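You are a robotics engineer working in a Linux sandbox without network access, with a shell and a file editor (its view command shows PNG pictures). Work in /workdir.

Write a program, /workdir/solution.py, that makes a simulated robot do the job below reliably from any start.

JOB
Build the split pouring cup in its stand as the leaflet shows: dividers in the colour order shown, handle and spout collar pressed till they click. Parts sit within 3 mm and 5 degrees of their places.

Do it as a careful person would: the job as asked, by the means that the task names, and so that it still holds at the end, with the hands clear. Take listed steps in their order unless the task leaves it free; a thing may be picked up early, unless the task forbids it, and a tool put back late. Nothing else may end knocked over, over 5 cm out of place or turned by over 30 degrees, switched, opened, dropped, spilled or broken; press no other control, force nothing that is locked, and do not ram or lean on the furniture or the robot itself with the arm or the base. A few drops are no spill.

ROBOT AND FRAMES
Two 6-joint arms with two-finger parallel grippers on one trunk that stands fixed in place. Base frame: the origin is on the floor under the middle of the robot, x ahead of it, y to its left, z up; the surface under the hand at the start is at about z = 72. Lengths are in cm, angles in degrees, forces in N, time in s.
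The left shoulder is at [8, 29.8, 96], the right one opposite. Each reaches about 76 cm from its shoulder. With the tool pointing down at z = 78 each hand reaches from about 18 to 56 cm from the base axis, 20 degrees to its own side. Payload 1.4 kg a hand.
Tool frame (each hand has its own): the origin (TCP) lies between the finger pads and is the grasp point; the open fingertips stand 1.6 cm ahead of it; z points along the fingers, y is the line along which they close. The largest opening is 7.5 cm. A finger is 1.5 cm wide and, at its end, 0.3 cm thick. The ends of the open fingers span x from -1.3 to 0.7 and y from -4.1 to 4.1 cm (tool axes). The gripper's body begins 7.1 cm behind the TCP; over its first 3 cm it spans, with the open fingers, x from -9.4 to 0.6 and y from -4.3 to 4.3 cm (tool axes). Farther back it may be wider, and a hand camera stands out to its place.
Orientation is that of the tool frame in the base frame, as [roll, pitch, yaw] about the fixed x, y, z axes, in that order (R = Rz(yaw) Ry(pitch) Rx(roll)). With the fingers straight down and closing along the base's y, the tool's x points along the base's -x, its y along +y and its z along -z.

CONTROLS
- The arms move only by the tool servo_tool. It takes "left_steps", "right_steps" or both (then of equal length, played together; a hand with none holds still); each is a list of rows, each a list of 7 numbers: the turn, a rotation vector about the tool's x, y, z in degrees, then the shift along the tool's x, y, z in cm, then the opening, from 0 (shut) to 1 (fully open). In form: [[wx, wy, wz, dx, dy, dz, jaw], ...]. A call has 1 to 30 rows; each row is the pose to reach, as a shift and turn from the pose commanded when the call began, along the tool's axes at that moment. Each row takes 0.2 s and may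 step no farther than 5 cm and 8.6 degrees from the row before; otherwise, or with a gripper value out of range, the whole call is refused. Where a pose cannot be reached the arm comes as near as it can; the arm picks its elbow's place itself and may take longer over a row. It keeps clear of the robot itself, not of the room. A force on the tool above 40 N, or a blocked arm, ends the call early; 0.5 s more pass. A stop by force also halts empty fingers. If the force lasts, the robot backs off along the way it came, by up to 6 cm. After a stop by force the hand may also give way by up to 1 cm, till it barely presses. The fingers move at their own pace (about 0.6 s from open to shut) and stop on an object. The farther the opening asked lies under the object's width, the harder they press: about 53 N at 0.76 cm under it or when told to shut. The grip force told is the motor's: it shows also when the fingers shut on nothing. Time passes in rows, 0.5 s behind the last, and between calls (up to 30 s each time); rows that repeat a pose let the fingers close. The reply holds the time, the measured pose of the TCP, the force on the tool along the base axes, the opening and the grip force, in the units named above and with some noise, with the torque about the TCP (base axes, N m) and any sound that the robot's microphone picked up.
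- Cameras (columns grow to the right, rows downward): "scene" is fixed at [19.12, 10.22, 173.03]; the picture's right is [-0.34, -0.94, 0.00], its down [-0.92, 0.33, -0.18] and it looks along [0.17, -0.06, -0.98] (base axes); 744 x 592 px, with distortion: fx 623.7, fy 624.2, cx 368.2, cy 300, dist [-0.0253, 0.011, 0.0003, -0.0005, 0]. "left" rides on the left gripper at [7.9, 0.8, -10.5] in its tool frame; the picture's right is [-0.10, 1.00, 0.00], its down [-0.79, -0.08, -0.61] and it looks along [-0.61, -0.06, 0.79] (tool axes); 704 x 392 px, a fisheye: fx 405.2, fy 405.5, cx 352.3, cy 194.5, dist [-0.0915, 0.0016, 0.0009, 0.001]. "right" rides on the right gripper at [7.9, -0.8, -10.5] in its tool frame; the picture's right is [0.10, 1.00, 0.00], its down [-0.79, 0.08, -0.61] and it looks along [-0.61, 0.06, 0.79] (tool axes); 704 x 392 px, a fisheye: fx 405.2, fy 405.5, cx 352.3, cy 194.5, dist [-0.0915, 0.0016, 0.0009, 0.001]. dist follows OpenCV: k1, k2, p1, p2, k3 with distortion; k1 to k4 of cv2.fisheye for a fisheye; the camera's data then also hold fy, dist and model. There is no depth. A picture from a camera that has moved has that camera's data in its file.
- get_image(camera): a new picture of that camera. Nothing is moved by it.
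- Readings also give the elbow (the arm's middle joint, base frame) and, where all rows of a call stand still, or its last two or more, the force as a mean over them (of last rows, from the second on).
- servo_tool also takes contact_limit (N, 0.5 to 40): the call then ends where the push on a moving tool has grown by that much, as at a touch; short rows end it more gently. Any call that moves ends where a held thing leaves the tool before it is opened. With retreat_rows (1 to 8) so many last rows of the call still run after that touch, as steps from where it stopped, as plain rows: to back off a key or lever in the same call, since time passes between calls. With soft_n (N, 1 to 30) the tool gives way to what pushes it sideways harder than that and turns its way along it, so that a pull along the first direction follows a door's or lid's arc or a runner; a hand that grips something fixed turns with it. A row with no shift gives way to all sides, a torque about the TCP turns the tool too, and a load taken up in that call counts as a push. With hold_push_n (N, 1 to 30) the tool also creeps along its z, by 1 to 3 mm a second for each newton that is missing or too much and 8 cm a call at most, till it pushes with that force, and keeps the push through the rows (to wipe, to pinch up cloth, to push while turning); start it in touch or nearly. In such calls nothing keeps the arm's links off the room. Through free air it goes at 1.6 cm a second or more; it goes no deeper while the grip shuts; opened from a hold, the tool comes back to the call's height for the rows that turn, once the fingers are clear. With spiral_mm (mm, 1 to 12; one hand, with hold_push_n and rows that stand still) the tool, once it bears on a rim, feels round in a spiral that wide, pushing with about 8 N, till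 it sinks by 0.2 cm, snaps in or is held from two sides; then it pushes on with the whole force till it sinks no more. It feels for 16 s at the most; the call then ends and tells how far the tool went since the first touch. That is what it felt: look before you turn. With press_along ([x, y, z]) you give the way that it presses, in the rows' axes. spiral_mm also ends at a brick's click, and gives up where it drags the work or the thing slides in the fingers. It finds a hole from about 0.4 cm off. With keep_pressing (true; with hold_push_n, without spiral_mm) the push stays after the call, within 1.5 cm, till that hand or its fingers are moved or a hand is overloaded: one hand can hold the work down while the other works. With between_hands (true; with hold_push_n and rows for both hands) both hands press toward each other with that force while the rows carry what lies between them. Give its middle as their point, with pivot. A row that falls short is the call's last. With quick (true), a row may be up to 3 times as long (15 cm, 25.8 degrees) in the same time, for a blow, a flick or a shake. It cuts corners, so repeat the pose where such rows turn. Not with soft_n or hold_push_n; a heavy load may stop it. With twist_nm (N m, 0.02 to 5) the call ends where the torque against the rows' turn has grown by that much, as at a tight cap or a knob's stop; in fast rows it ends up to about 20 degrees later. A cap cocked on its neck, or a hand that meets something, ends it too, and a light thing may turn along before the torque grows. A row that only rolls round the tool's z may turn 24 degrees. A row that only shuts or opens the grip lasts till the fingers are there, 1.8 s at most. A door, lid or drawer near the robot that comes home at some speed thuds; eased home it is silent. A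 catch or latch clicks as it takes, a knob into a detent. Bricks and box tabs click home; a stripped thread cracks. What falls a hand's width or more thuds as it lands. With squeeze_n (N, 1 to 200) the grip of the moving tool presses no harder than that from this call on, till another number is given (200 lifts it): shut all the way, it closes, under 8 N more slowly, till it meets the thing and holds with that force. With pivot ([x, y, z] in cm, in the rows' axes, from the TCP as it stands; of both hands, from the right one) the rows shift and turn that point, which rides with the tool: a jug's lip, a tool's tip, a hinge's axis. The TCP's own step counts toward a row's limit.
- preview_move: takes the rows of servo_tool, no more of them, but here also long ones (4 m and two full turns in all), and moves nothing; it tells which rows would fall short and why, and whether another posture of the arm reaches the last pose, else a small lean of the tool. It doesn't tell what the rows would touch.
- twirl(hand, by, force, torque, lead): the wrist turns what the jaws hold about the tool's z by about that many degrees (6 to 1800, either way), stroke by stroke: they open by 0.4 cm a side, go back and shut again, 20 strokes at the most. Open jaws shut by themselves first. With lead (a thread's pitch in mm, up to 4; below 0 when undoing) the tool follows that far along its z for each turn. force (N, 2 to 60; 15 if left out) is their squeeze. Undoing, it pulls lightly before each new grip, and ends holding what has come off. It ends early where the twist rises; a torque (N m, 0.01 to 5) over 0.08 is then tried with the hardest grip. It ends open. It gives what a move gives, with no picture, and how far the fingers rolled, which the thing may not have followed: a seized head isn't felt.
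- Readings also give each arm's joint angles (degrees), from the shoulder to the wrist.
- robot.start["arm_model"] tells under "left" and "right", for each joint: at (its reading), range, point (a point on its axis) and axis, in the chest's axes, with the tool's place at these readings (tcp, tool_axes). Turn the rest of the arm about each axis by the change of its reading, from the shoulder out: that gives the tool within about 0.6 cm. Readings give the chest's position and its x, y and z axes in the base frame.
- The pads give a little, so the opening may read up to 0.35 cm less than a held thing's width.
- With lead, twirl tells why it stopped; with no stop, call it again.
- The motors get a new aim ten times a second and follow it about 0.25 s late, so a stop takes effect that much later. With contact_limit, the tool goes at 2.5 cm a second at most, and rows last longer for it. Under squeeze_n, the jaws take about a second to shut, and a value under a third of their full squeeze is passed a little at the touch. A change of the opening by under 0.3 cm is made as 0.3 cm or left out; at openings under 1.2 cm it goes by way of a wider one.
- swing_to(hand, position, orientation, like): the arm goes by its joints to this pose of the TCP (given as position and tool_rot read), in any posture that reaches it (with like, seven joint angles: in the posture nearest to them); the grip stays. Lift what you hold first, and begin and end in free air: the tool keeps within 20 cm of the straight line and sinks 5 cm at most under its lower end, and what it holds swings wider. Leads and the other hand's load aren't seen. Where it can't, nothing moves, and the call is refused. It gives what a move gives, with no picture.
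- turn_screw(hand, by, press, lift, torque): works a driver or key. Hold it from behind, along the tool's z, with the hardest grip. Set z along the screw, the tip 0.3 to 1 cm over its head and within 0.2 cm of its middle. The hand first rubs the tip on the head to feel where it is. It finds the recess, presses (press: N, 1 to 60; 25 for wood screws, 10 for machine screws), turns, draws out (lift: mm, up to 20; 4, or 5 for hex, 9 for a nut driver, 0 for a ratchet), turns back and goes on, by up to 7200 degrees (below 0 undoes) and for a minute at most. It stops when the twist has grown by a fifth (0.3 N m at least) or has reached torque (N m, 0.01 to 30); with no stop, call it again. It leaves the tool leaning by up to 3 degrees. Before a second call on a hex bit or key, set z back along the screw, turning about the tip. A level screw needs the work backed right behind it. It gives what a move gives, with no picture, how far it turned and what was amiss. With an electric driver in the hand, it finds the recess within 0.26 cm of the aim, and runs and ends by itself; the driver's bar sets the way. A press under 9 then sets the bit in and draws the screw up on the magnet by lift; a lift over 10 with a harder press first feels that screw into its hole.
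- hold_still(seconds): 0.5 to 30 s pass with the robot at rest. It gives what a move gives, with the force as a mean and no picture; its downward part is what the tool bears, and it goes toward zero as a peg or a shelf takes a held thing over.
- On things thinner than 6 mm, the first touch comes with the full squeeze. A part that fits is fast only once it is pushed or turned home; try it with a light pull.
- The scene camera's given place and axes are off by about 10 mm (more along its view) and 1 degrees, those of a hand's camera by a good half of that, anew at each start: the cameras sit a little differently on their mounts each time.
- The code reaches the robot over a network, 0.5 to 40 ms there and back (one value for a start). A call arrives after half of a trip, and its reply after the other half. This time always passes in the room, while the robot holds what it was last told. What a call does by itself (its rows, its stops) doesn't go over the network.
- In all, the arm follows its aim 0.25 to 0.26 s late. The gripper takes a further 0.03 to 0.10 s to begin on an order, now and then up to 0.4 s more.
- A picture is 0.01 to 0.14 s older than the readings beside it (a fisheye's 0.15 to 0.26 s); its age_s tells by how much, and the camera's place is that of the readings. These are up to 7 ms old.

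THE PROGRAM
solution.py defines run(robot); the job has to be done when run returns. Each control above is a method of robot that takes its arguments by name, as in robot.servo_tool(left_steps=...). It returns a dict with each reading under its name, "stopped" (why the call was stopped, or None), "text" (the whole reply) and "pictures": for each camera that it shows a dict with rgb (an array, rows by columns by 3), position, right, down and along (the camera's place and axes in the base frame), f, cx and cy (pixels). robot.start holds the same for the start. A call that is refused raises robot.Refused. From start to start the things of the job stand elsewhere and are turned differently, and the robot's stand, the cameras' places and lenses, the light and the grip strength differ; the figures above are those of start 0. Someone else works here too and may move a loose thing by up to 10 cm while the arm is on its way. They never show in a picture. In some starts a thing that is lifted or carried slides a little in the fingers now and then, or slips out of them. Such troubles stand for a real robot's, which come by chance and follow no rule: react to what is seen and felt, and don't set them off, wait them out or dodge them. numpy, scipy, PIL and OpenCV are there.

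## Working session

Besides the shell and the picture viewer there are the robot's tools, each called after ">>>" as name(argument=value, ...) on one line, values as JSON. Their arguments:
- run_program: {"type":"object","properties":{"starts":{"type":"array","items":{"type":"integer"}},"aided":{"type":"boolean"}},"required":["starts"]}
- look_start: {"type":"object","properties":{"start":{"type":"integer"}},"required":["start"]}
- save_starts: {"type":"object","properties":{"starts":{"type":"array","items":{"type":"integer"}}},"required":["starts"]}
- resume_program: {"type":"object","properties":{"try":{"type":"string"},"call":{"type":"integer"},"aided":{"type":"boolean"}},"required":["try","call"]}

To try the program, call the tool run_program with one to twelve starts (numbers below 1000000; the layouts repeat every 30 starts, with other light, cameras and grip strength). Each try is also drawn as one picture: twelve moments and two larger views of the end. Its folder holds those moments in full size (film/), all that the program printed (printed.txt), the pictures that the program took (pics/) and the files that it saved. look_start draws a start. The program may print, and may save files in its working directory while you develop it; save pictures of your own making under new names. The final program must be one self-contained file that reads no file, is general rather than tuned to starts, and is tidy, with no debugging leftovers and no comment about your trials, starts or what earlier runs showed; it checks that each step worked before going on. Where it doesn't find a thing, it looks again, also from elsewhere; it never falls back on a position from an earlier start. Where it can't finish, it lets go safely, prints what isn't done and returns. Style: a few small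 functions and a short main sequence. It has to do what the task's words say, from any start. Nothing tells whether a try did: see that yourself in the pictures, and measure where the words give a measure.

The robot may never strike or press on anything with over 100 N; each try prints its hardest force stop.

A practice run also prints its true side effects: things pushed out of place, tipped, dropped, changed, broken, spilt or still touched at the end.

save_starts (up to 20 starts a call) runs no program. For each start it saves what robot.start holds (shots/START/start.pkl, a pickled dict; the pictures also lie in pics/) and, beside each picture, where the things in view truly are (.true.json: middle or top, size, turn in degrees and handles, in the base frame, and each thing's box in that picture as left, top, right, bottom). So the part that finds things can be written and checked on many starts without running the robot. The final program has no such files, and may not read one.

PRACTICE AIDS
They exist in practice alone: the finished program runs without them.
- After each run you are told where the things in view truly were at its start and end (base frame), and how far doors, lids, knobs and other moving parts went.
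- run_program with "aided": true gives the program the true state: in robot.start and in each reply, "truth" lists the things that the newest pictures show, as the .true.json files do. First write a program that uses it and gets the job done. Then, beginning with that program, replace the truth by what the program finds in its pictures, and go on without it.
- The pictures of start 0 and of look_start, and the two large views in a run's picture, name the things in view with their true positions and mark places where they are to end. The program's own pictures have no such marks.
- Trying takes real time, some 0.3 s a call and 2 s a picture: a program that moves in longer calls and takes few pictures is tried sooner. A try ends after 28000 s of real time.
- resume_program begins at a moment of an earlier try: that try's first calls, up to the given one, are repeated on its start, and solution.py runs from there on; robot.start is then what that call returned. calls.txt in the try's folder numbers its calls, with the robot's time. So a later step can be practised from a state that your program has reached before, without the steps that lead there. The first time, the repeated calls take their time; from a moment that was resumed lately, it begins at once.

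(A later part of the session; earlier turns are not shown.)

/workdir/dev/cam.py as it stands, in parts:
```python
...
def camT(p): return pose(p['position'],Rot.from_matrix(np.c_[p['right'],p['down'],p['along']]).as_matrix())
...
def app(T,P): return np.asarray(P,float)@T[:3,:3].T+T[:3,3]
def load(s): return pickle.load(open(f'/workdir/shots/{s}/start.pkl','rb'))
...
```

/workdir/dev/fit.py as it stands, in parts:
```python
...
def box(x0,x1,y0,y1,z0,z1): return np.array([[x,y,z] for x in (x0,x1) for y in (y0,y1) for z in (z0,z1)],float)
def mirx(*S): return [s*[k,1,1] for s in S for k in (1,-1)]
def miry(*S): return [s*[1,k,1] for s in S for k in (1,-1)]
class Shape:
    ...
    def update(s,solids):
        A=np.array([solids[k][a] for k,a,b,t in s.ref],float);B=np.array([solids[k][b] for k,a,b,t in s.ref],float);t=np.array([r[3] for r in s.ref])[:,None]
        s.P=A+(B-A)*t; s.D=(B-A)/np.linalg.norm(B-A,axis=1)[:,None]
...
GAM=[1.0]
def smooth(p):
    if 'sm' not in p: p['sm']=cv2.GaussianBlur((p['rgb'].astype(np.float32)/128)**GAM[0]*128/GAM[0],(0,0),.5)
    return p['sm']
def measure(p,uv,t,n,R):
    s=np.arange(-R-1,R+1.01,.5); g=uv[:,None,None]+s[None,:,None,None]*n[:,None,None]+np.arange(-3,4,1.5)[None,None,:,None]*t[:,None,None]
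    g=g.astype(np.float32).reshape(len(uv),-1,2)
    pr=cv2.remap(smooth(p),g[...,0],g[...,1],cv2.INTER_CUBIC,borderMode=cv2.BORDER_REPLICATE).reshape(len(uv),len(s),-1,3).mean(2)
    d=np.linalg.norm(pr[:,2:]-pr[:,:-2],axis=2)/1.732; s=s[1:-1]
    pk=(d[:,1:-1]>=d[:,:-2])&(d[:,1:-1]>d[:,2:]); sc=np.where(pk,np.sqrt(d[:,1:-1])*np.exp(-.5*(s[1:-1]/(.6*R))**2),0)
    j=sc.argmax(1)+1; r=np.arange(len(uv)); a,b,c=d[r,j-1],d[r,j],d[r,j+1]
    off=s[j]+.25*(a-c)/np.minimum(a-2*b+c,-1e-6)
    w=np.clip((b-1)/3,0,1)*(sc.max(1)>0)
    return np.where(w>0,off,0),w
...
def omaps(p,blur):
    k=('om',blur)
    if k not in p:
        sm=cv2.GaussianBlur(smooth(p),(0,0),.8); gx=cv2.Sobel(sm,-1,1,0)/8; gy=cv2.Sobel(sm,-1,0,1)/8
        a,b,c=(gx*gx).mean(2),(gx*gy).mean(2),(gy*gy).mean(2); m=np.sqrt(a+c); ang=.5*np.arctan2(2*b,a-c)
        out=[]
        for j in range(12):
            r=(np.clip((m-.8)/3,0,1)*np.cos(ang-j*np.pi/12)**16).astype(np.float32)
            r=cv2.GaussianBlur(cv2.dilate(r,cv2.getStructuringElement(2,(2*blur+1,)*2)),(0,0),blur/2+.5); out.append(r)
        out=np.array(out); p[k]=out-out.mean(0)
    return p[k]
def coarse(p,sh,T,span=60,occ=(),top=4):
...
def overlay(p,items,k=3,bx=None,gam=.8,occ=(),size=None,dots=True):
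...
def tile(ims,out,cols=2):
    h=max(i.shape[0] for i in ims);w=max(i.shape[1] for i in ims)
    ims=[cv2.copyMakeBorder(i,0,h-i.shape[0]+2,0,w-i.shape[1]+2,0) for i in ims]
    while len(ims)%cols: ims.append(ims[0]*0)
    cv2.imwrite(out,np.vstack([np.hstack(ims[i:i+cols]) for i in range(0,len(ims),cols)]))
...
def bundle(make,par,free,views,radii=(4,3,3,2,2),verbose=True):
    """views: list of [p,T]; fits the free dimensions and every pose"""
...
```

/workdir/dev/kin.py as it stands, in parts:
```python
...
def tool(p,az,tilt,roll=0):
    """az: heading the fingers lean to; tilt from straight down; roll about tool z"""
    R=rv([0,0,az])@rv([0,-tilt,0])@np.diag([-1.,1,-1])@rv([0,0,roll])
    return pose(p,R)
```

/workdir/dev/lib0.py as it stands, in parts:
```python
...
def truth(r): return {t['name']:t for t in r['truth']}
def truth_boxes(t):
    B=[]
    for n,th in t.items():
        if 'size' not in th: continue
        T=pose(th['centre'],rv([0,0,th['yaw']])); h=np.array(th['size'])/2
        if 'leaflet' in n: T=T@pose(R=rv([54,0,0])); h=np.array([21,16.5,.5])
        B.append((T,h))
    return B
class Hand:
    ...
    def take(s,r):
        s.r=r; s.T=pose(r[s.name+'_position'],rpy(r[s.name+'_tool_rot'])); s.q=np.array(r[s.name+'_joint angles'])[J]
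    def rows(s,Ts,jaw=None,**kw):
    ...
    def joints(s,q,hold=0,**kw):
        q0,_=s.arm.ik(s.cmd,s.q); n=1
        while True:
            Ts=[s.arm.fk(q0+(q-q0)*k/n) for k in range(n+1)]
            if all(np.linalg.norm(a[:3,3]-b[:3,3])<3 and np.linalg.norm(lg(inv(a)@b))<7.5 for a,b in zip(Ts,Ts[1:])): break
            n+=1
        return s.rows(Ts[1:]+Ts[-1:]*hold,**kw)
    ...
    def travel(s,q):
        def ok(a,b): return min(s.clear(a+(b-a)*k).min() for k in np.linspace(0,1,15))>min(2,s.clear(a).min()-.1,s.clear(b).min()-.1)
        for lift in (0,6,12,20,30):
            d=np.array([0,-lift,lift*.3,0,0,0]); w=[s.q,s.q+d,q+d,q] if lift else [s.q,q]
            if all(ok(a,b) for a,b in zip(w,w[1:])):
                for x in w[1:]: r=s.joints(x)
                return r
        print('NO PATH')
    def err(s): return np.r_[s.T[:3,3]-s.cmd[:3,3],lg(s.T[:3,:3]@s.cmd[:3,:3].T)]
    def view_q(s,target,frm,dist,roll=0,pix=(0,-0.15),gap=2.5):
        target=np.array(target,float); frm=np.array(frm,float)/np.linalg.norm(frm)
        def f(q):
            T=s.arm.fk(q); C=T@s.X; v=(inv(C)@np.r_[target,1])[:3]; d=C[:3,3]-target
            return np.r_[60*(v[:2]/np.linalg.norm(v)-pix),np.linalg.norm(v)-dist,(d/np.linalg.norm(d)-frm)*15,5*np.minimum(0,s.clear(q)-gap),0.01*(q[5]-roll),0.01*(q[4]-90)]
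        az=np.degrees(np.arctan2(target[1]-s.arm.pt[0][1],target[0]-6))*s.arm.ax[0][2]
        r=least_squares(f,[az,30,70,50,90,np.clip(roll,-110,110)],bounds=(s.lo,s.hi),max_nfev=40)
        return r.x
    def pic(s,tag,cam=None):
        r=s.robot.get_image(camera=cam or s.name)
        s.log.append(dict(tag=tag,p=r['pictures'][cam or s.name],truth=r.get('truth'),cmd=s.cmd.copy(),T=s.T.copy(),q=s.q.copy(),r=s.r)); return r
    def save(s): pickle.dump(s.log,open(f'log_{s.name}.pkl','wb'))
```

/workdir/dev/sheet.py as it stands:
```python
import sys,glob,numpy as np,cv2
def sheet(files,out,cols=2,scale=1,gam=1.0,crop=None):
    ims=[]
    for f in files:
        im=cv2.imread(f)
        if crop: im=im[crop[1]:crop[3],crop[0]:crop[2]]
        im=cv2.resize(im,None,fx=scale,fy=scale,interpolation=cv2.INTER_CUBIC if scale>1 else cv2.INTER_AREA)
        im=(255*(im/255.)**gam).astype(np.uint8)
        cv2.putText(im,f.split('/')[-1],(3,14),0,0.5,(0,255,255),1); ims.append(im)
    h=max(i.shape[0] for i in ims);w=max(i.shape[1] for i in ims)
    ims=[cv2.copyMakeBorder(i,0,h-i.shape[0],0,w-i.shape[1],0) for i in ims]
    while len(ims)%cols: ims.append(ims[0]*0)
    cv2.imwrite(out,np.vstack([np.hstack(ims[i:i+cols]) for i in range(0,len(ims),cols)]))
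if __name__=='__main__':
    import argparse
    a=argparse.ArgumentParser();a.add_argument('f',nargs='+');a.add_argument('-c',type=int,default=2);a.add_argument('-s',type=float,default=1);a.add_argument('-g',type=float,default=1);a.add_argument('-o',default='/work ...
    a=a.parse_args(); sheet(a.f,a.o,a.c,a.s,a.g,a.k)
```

```bash
cd /workdir && python3 - <<'E'
s=open('dev/fit.py').read()
s=s.replace("cv2.GaussianBlur((p['rgb'].astype(np.float32)/128)**GAM[0]*128/GAM[0],(0,0),.5)","cv2.GaussianBlur((p['rgb'].astype(np.float32)/128)**2.2,(0,0),.5)")
s=s.replace("""    d=np.linalg.norm(pr[:,2:]-pr[:,:-2],axis=2)/1.732; s=s[1:-1]
    pk=(d[:,1:-1]>=d[:,:-2])&(d[:,1:-1]>d[:,2:]); sc=np.where(pk,np.sqrt(d[:,1:-1])*np.exp(-.5*(s[1:-1]/(.6*R))**2),0)""",
"""    d=np.linalg.norm(pr[:,2:]-pr[:,:-2],axis=2); s=s[1:-1]; e=d[:,1:-1]*34/(pr[:,2:-2].max(2).clip(0)+.03)**.55
    pk=(d[:,1:-1]>=d[:,:-2])&(d[:,1:-1]>d[:,2:]); sc=np.where(pk,np.sqrt(e)*np.exp(-.5*(s[1:-1]/(.6*R))**2),0)""")
s=s.replace("w=np.clip((b-1)/3,0,1)*(sc.max(1)>0)","w=np.clip((e[r,j-1]-.8)/3,0,1)*(sc.max(1)>0)")
s=s.replace("sm=cv2.GaussianBlur(smooth(p),(0,0),.8)","sm=cv2.GaussianBlur(p['rgb'].astype(np.float32),(0,0),1)")
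open('dev/fit.py','w').write(s)
E
cat > dev/m_body2.py <<'E'
import sys; sys.path.insert(0,'dev')
from fit import *
V=pickle.load(open('v/body_views.pkl','rb')); V=[V[i] for i in (0,1,2,4,5)]
for p,T in V: p.pop('sm',0)
def make(a=6,b=2.65,h=8.5,w=.25,sa=1.05,sb=4.05,s0=4.2,s1=6.6,sw=.25,fl=.3,P=1.9,g=.2,rt=.15,rp=.4,rz=7.3,fz=8.1,fx=.35,ft=.08):
    S=mirx(box(a-w,a,-b,b,0,h))+miry(box(-a+w,a-w,b-w,b,0,h))+[box(-a+w,a-w,-b+w,b-w,0,fl)]+mirx(box(sa-sw,sa,-sb,-b,s0,s1))+[box(-sa+sw,sa-sw,-sb,-sb+sw,s0,s1)]
    fl_=np.array([[x,y,z] for x,z in ((g,rz),(g+rt,rz),(fx,fz),(fx+ft,fz)) for y in (b-w-rp,b-w)])
    for k in range(-2,3): S+=[r+[k*P,0,0] for r in miry(*mirx(box(g,g+rt,b-w-rp,b-w,fl,rz),fl_))]
    return S
par=dict(a=6,b=2.69,h=8.33,w=.26,sa=1.13,sb=3.97,s0=3.85,s1=6.43,sw=.26,fl=.25,P=1.9,g=.2,rt=.15,rp=.4,rz=7.3,fz=8.1,fx=.33,ft=.08)
par=bundle(make,par,['b','h','w','sa','sb','s0','s1','sw','fl','P','g','rt','rp','fz','fx','rz'],V,radii=(3,3,2,2,2,2)); sh=Shape(make(**par),.25)
tile([overlay(p,[(sh,T)],size=(950,700),gam=1.0) for p,T in V[:4]],'v/a.png',2)
E
python3 dev/m_body2.py
```

```text
b=2.697(0.002) h=8.324(0.013) w=0.259(0.002) sa=1.132(0.004) sb=3.957(0.005) s0=3.821(0.017) s1=6.407(0.015) sw=0.250(0.006) fl=0.251(0.024) P=1.904(0.001) g=0.184(0.002) rt=0.197(0.003) rp=0.444(0.002) fz=8.088(0.014) fx=0.328(0.003) rz=7.701(0.018) inl 0.66
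```

View /workdir/v/a.png

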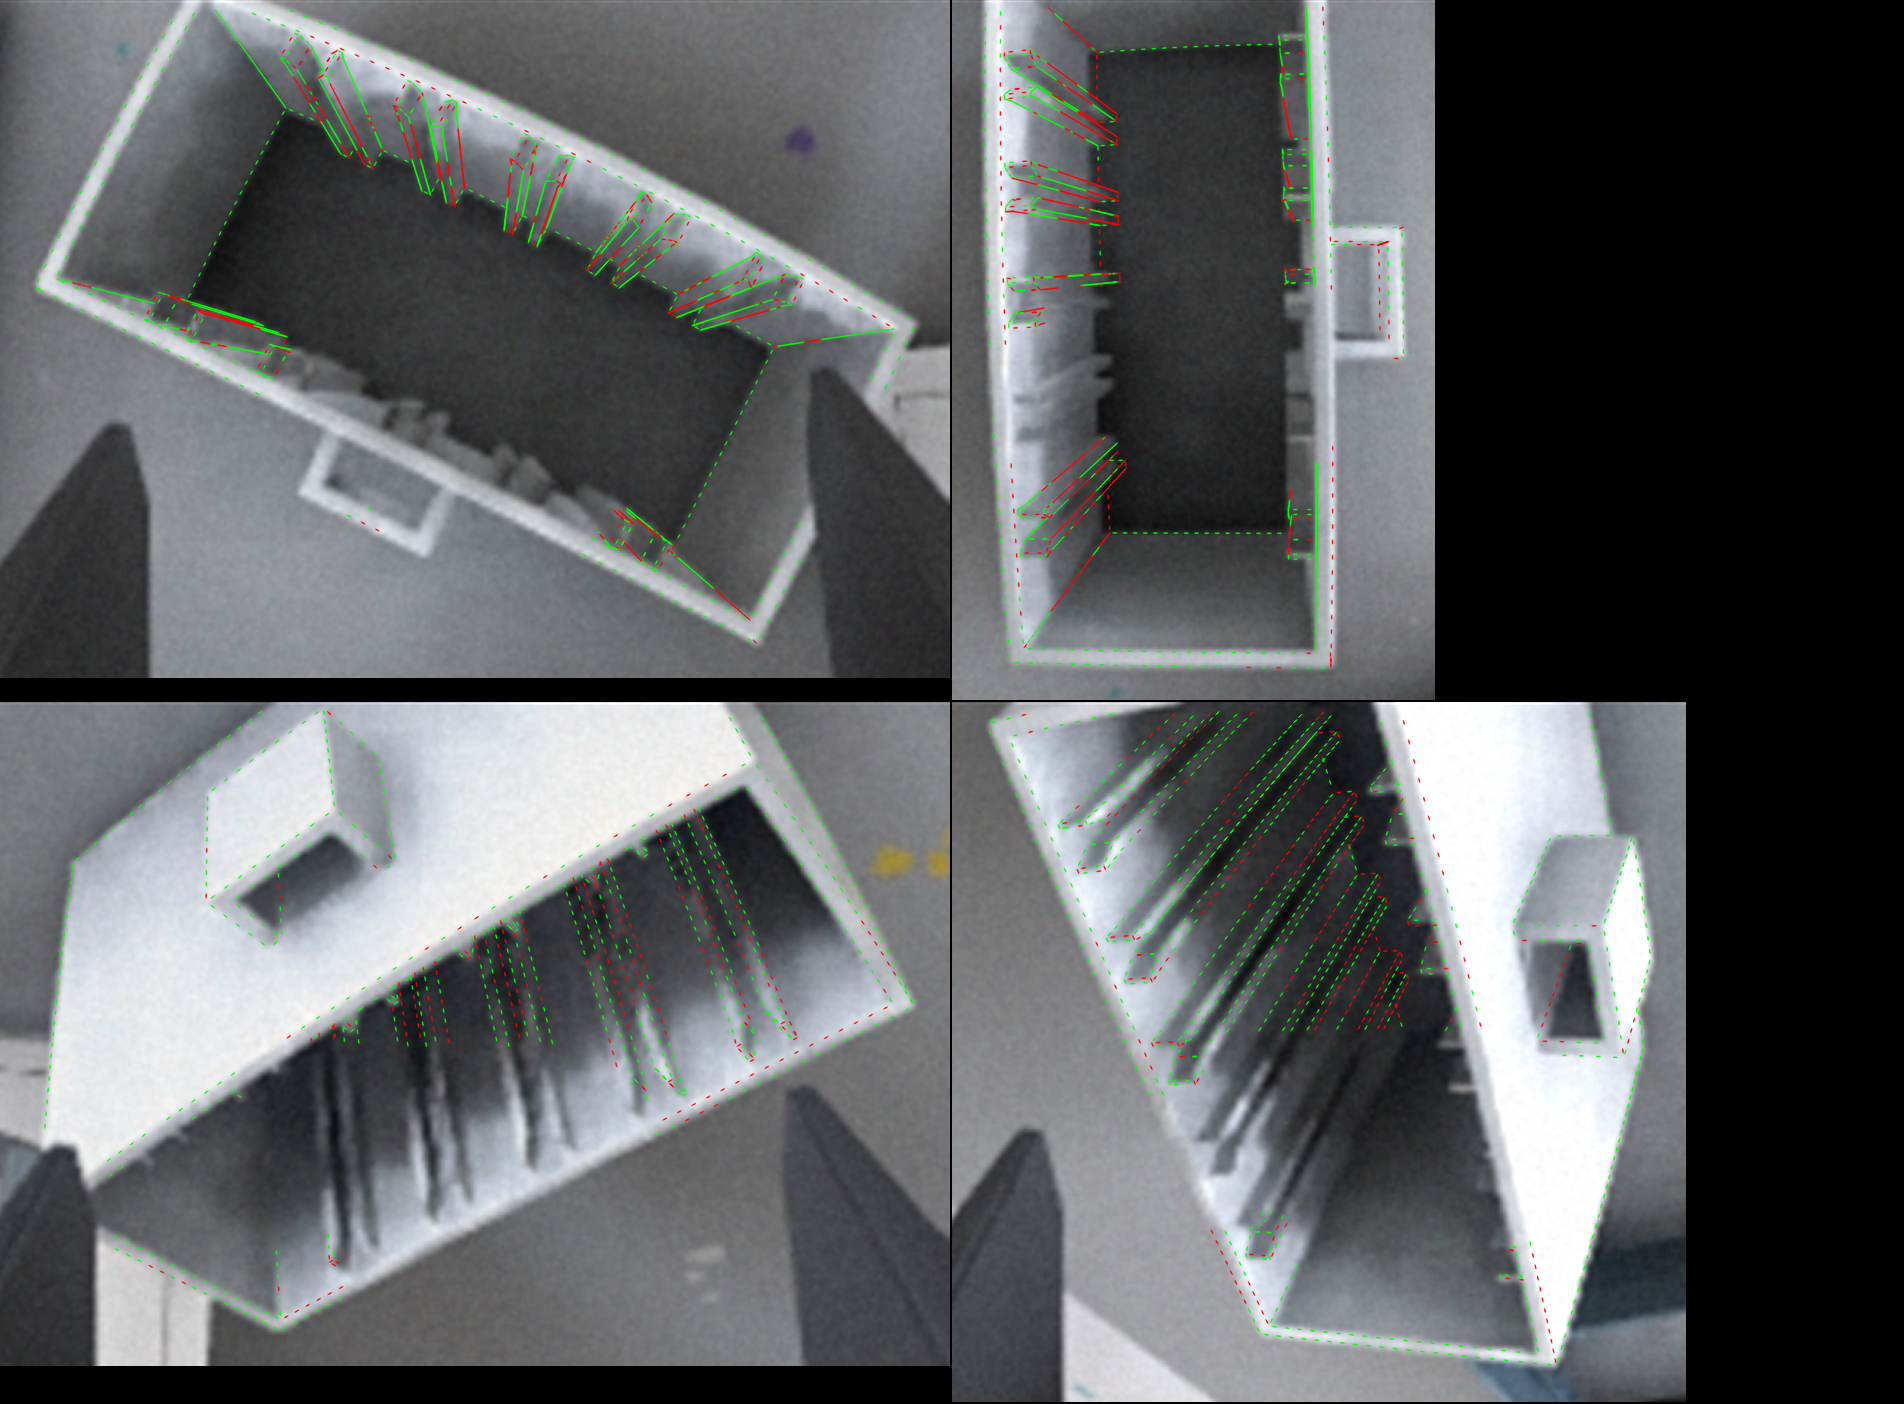

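```bash
cd /workdir && cat > solution.py <<'E'
import sys; sys.path.insert(0,'/workdir/dev')
from lib0 import *
def run(robot):
    t=truth(robot.start)
    L=Hand(robot,'left'); R=Hand(robot,'right'); L.boxes=R.boxes=truth_boxes(t)
    R.joints(np.array([-5,10,95,70,90,0.]))
    q,_=L.arm.ik(tool([58,30,90],0,30),[0,50,60,50,90,0]); L.travel(q)
    q,_=R.arm.ik(tool([33,-25,88],10,5),[0,20,90,60,90,0]); R.travel(q)
    for H in (L,R):
        for j in (1,.7,.4,.04):
            H.rows([H.cmd]*5,jaw=j); H.pic('own')
        H.rows([H.cmd]*4,jaw=1)
    for roll,j in ((0,1),(45,1),(90,1),(-45,1),(-90,1),(0,.04),(90,.04)):
        q,_=L.arm.ik(tool([42,12,95],-26,10,roll),[20,30,70,60,90,roll]); L.jaw=j; L.joints(q)
        c=app(L.T,[-3,0,-4]); q=R.view_q(c,[-.5,-1,-.05],27,pix=(0,-.15)); R.joints(q,hold=2); L.take(R.r)
        R.pic('side'); R.log[-1]['TL']=L.T.copy(); print(q,R.err())
    L.save(); R.save()
E
```

```text
(no output)
```

>>> run_program(starts=[26], aided=true)

```text
start 26: the program ran to its end; ended at 59 s after 42 calls; force stops 0; side effects: none; picture: runs/008_start26/film.png
truly, at the start (base frame, cm): split cup body middle [62.0, 10.5, 76.2], turned -80.0 degrees; blue divider middle [38.2, 12.1, 77.5], turned -144.0 degrees; yellow divider middle [32.4, 7.9, 77.5], turned -144.0 degrees; purple divider middle [29.5, 5.7, 77.5], turned -144.0 degrees; teal divider middle [41.1, 14.3, 77.5], turned -144.0 degrees; red divider middle [35.3, 10.0, 77.5], turned -144.0 degrees; cup handle middle [25.8, 2.9, 78.1], turned -144.0 degrees; spout collar middle [55.0, 25.3, 73.4], turned 33.0 degrees; divider holder middle [33.2, 8.5, 76.1], turned -144.0 degrees; cup stand middle [49.1, -1.0, 74.1], turned -135.0 degrees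; split cup leaflet middle [59.3, -18.1, 85.3], turned -134.0 degrees; yellow painting t-shirt middle [18.7, -33.5, 72.2], its own corners (two of the hem, then the upper outer ends) [[23.3, -61.6, 72.2], [46.8, -38.1, 72.2], [28.4, -7.5, 72.3], [-7.3, -43.2, 72.3]], the middle of its top edge [4.3, -19.2, 72.2], 100% lying open
truly, at the end (base frame, cm): split cup body middle [62.0, 10.5, 76.2], turned -80.0 degrees; blue divider middle [38.2, 12.1, 77.5], turned -144.0 degrees; yellow divider middle [32.4, 7.9, 77.5], turned -144.0 degrees; purple divider middle [29.5, 5.7, 77.5], turned -144.0 degrees; teal divider middle [41.1, 14.3, 77.5], turned -144.0 degrees; red divider middle [35.3, 10.0, 77.5], turned -144.0 degrees; cup handle middle [25.8, 2.9, 78.1], turned -144.0 degrees; spout collar middle [55.0, 25.3, 73.4], turned 33.0 degrees; divider holder middle [33.2, 8.5, 76.1], turned -144.0 degrees; cup stand middle [49.1, -1.0, 74.1], turned -135.0 degrees; split cup leaflet middle [59.3, -18.1, 85.3], turned -134.0 degrees
[ 38.69  -6.49 128.06  -5.24  75.29 -18.96] [ 0.2  -0.02 -0.1  -0.44  0.74 -0.45]
[ 38.68 -12.13 133.01  -4.73  75.66 -19.65] [ 0.16  0.09 -0.14 -0.12  0.57 -0.19]
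[ 62.43 -17.6  140.27  -6.2   91.03   1.65] [ 0.04 -0.01 -0.17 -0.5   0.15  0.31]
[ 41.29  -3.99 124.52  -4.19  76.93 -16.5 ] [-0.19 -0.17 -0.22  0.1  -0.07 -0.12]
[ 44.43  -2.79 125.    -5.88  79.05 -13.83] [-0.02 -0.39 -0.11 -0.11  0.13  0.02]
[ 39.01  -7.39 127.33  -3.63  75.54 -18.75] [ 0.23  0.38  0.    0.19 -0.17 -0.18]
[ 62.19 -17.23 140.01  -6.3   90.89   1.41] [ 0.21  0.11 -0.07 -0.76  0.11  0.09]
```

```bash
cd /workdir && python3 dev/sheet.py $(ls runs/008_start26/pics/*_left.png | sed -n '2p;5p') $(ls runs/008_start26/pics/*_right.png | sed -n '2p;5p;6p;7p;8p;9p;10p;11p;12p') -c 3 -g 0.7 -o v/a.png
```

```text
(no output)
```

View /workdir/v/a.png

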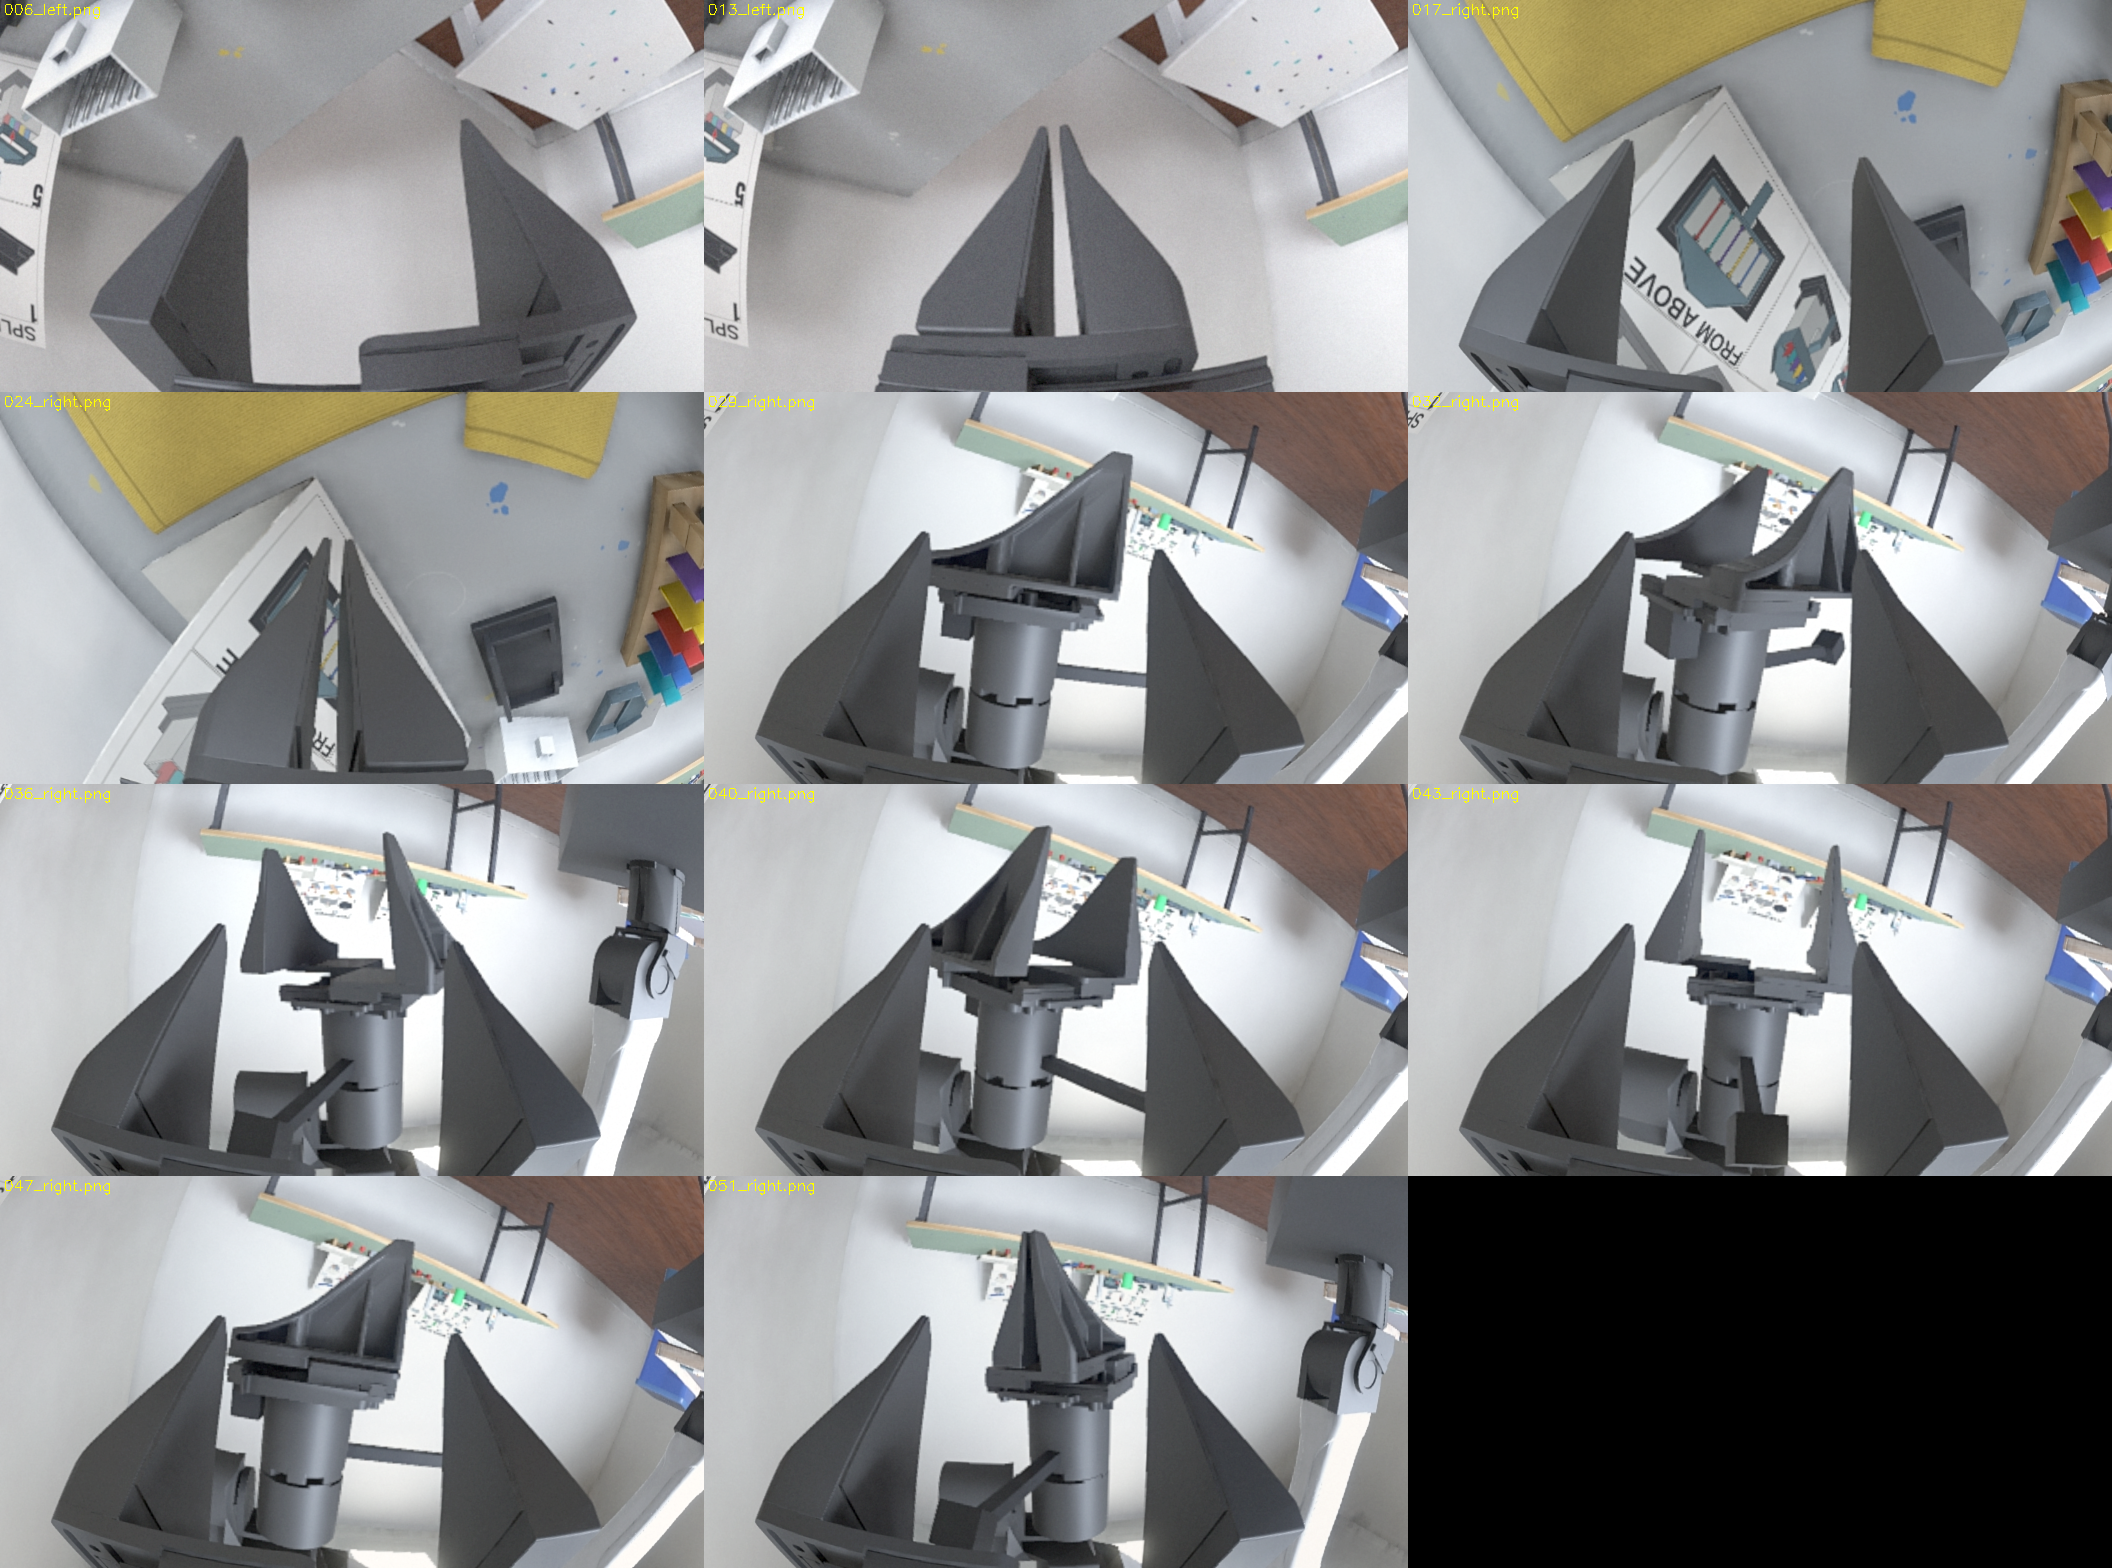

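```bash
cd /workdir && cat > dev/m_fing.py <<'E'
import sys; sys.path.insert(0,'dev')
from fit import *
LL=pickle.load(open('runs/008_start26/log_left.pkl','rb')); LR=pickle.load(open('runs/008_start26/log_right.pkl','rb'))
Z=[1.6,0.5,-1.2,-2.8,-4.0,-4.8,-5.5]
par={}
for k,(xb,yo) in enumerate([(-.4,.25),(-1.25,.55),(-2.6,1.0),(-4.4,1.7),(-6.5,2.15),(-9.2,2.35),(-9.3,2.4)]): par[f'xb{k}']=xb; par[f'yo{k}']=yo
par.update(xf0=.55,xf1=.55,yi0=0,yi1=.25,z6=-5.5,z5=-4.8)
def finger(par):
    Zs=Z[:5]+[par['z5'],par['z6']]; S=[]
    for k,z in enumerate(Zs):
        u=(1.6-z)/7.1; xf=par['xf0']+u*(par['xf1']-par['xf0']); yi=par['yi0']+u*(par['yi1']-par['yi0'])
        S.append([[x,y,z] for x in (xf,par[f'xb{k}']) for y in (yi,par[f'yo{k}'])])
    return [np.array(a+b) for a,b in zip(S,S[1:])]
def fingers(par,w): return miry(*[s+[0,w/2,0] for s in finger(par)])
views=[]  # picture, width, pose group
poses={}
for h,L in (('left',LL),('right',LR)):
    for l in L:
        if l['tag']=='own': views.append((l['p'],l['r'][h+'_width'],h)); poses[h]=inv(camT(l['p']))@l['T']
for k,l in enumerate(LR):
    if l['tag']=='side': views.append((l['p'],l['r']['left_width'],k)); poses[k]=inv(camT(l['p']))@l['TL']
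if __name__=='__main__':
    print([v[1] for v in views])
    for g in poses:
        p,w,_=[v for v in views if v[2]==g][0]; sh=Shape(fingers(par,w)); T0=poses[g]; poses[g],s=coarse(p,sh,T0,span=50,top=8); print(g,s,inv(poses[g])[:3,3],lg(inv(poses[g])@T0))
    tile([overlay(p,[(Shape(fingers(par,w),.2),poses[g])],size=(640,400),gam=.7) for p,w,g in [views[i] for i in (0,3,4,8,9,10,11,12,13)]],'v/a.png',3)
    pickle.dump(poses,open('v/fposes.pkl','wb'))
E
python3 dev/m_fing.py
```

```text
[7.5, 5.3, 3.0, 0.4, 7.5, 5.3, 3.0, 0.4, 7.45, 7.45, 7.45, 7.45, 7.45, 0.31, 0.31]
left 0.3399032314657555 [ 7.39  0.9  -9.19] [ 2.81 -1.82 -3.08]
right 0.3923112938019823 [ 6.89 -0.36 -9.9 ] [-0.    2.08 -0.87]
4 0.3980567740636582 [ -2.27 -24.12  -2.76] [ 3.88 -3.19 -0.62]
5 0.3987647865266454 [-21.76 -19.17  -1.68] [-2.57 -5.68 -3.72]
6 0.4191296168504558 [18.49 11.56 -1.66] [3.54 4.96 2.68]
7 0.35824484392603656 [ 13.   -17.07  -2.23] [ 2.81 -0.14 -5.31]
8 0.5430578566682875 [22.64 -0.19 -3.86] [ 4.34  5.59 -0.86]
9 0.35176481314519237 [ -1.95 -24.59  -3.54] [ 9.3  -4.37 -0.13]
10 0.4852517058166843 [18.08 10.52 -1.99] [1.29 4.19 0.83]
```

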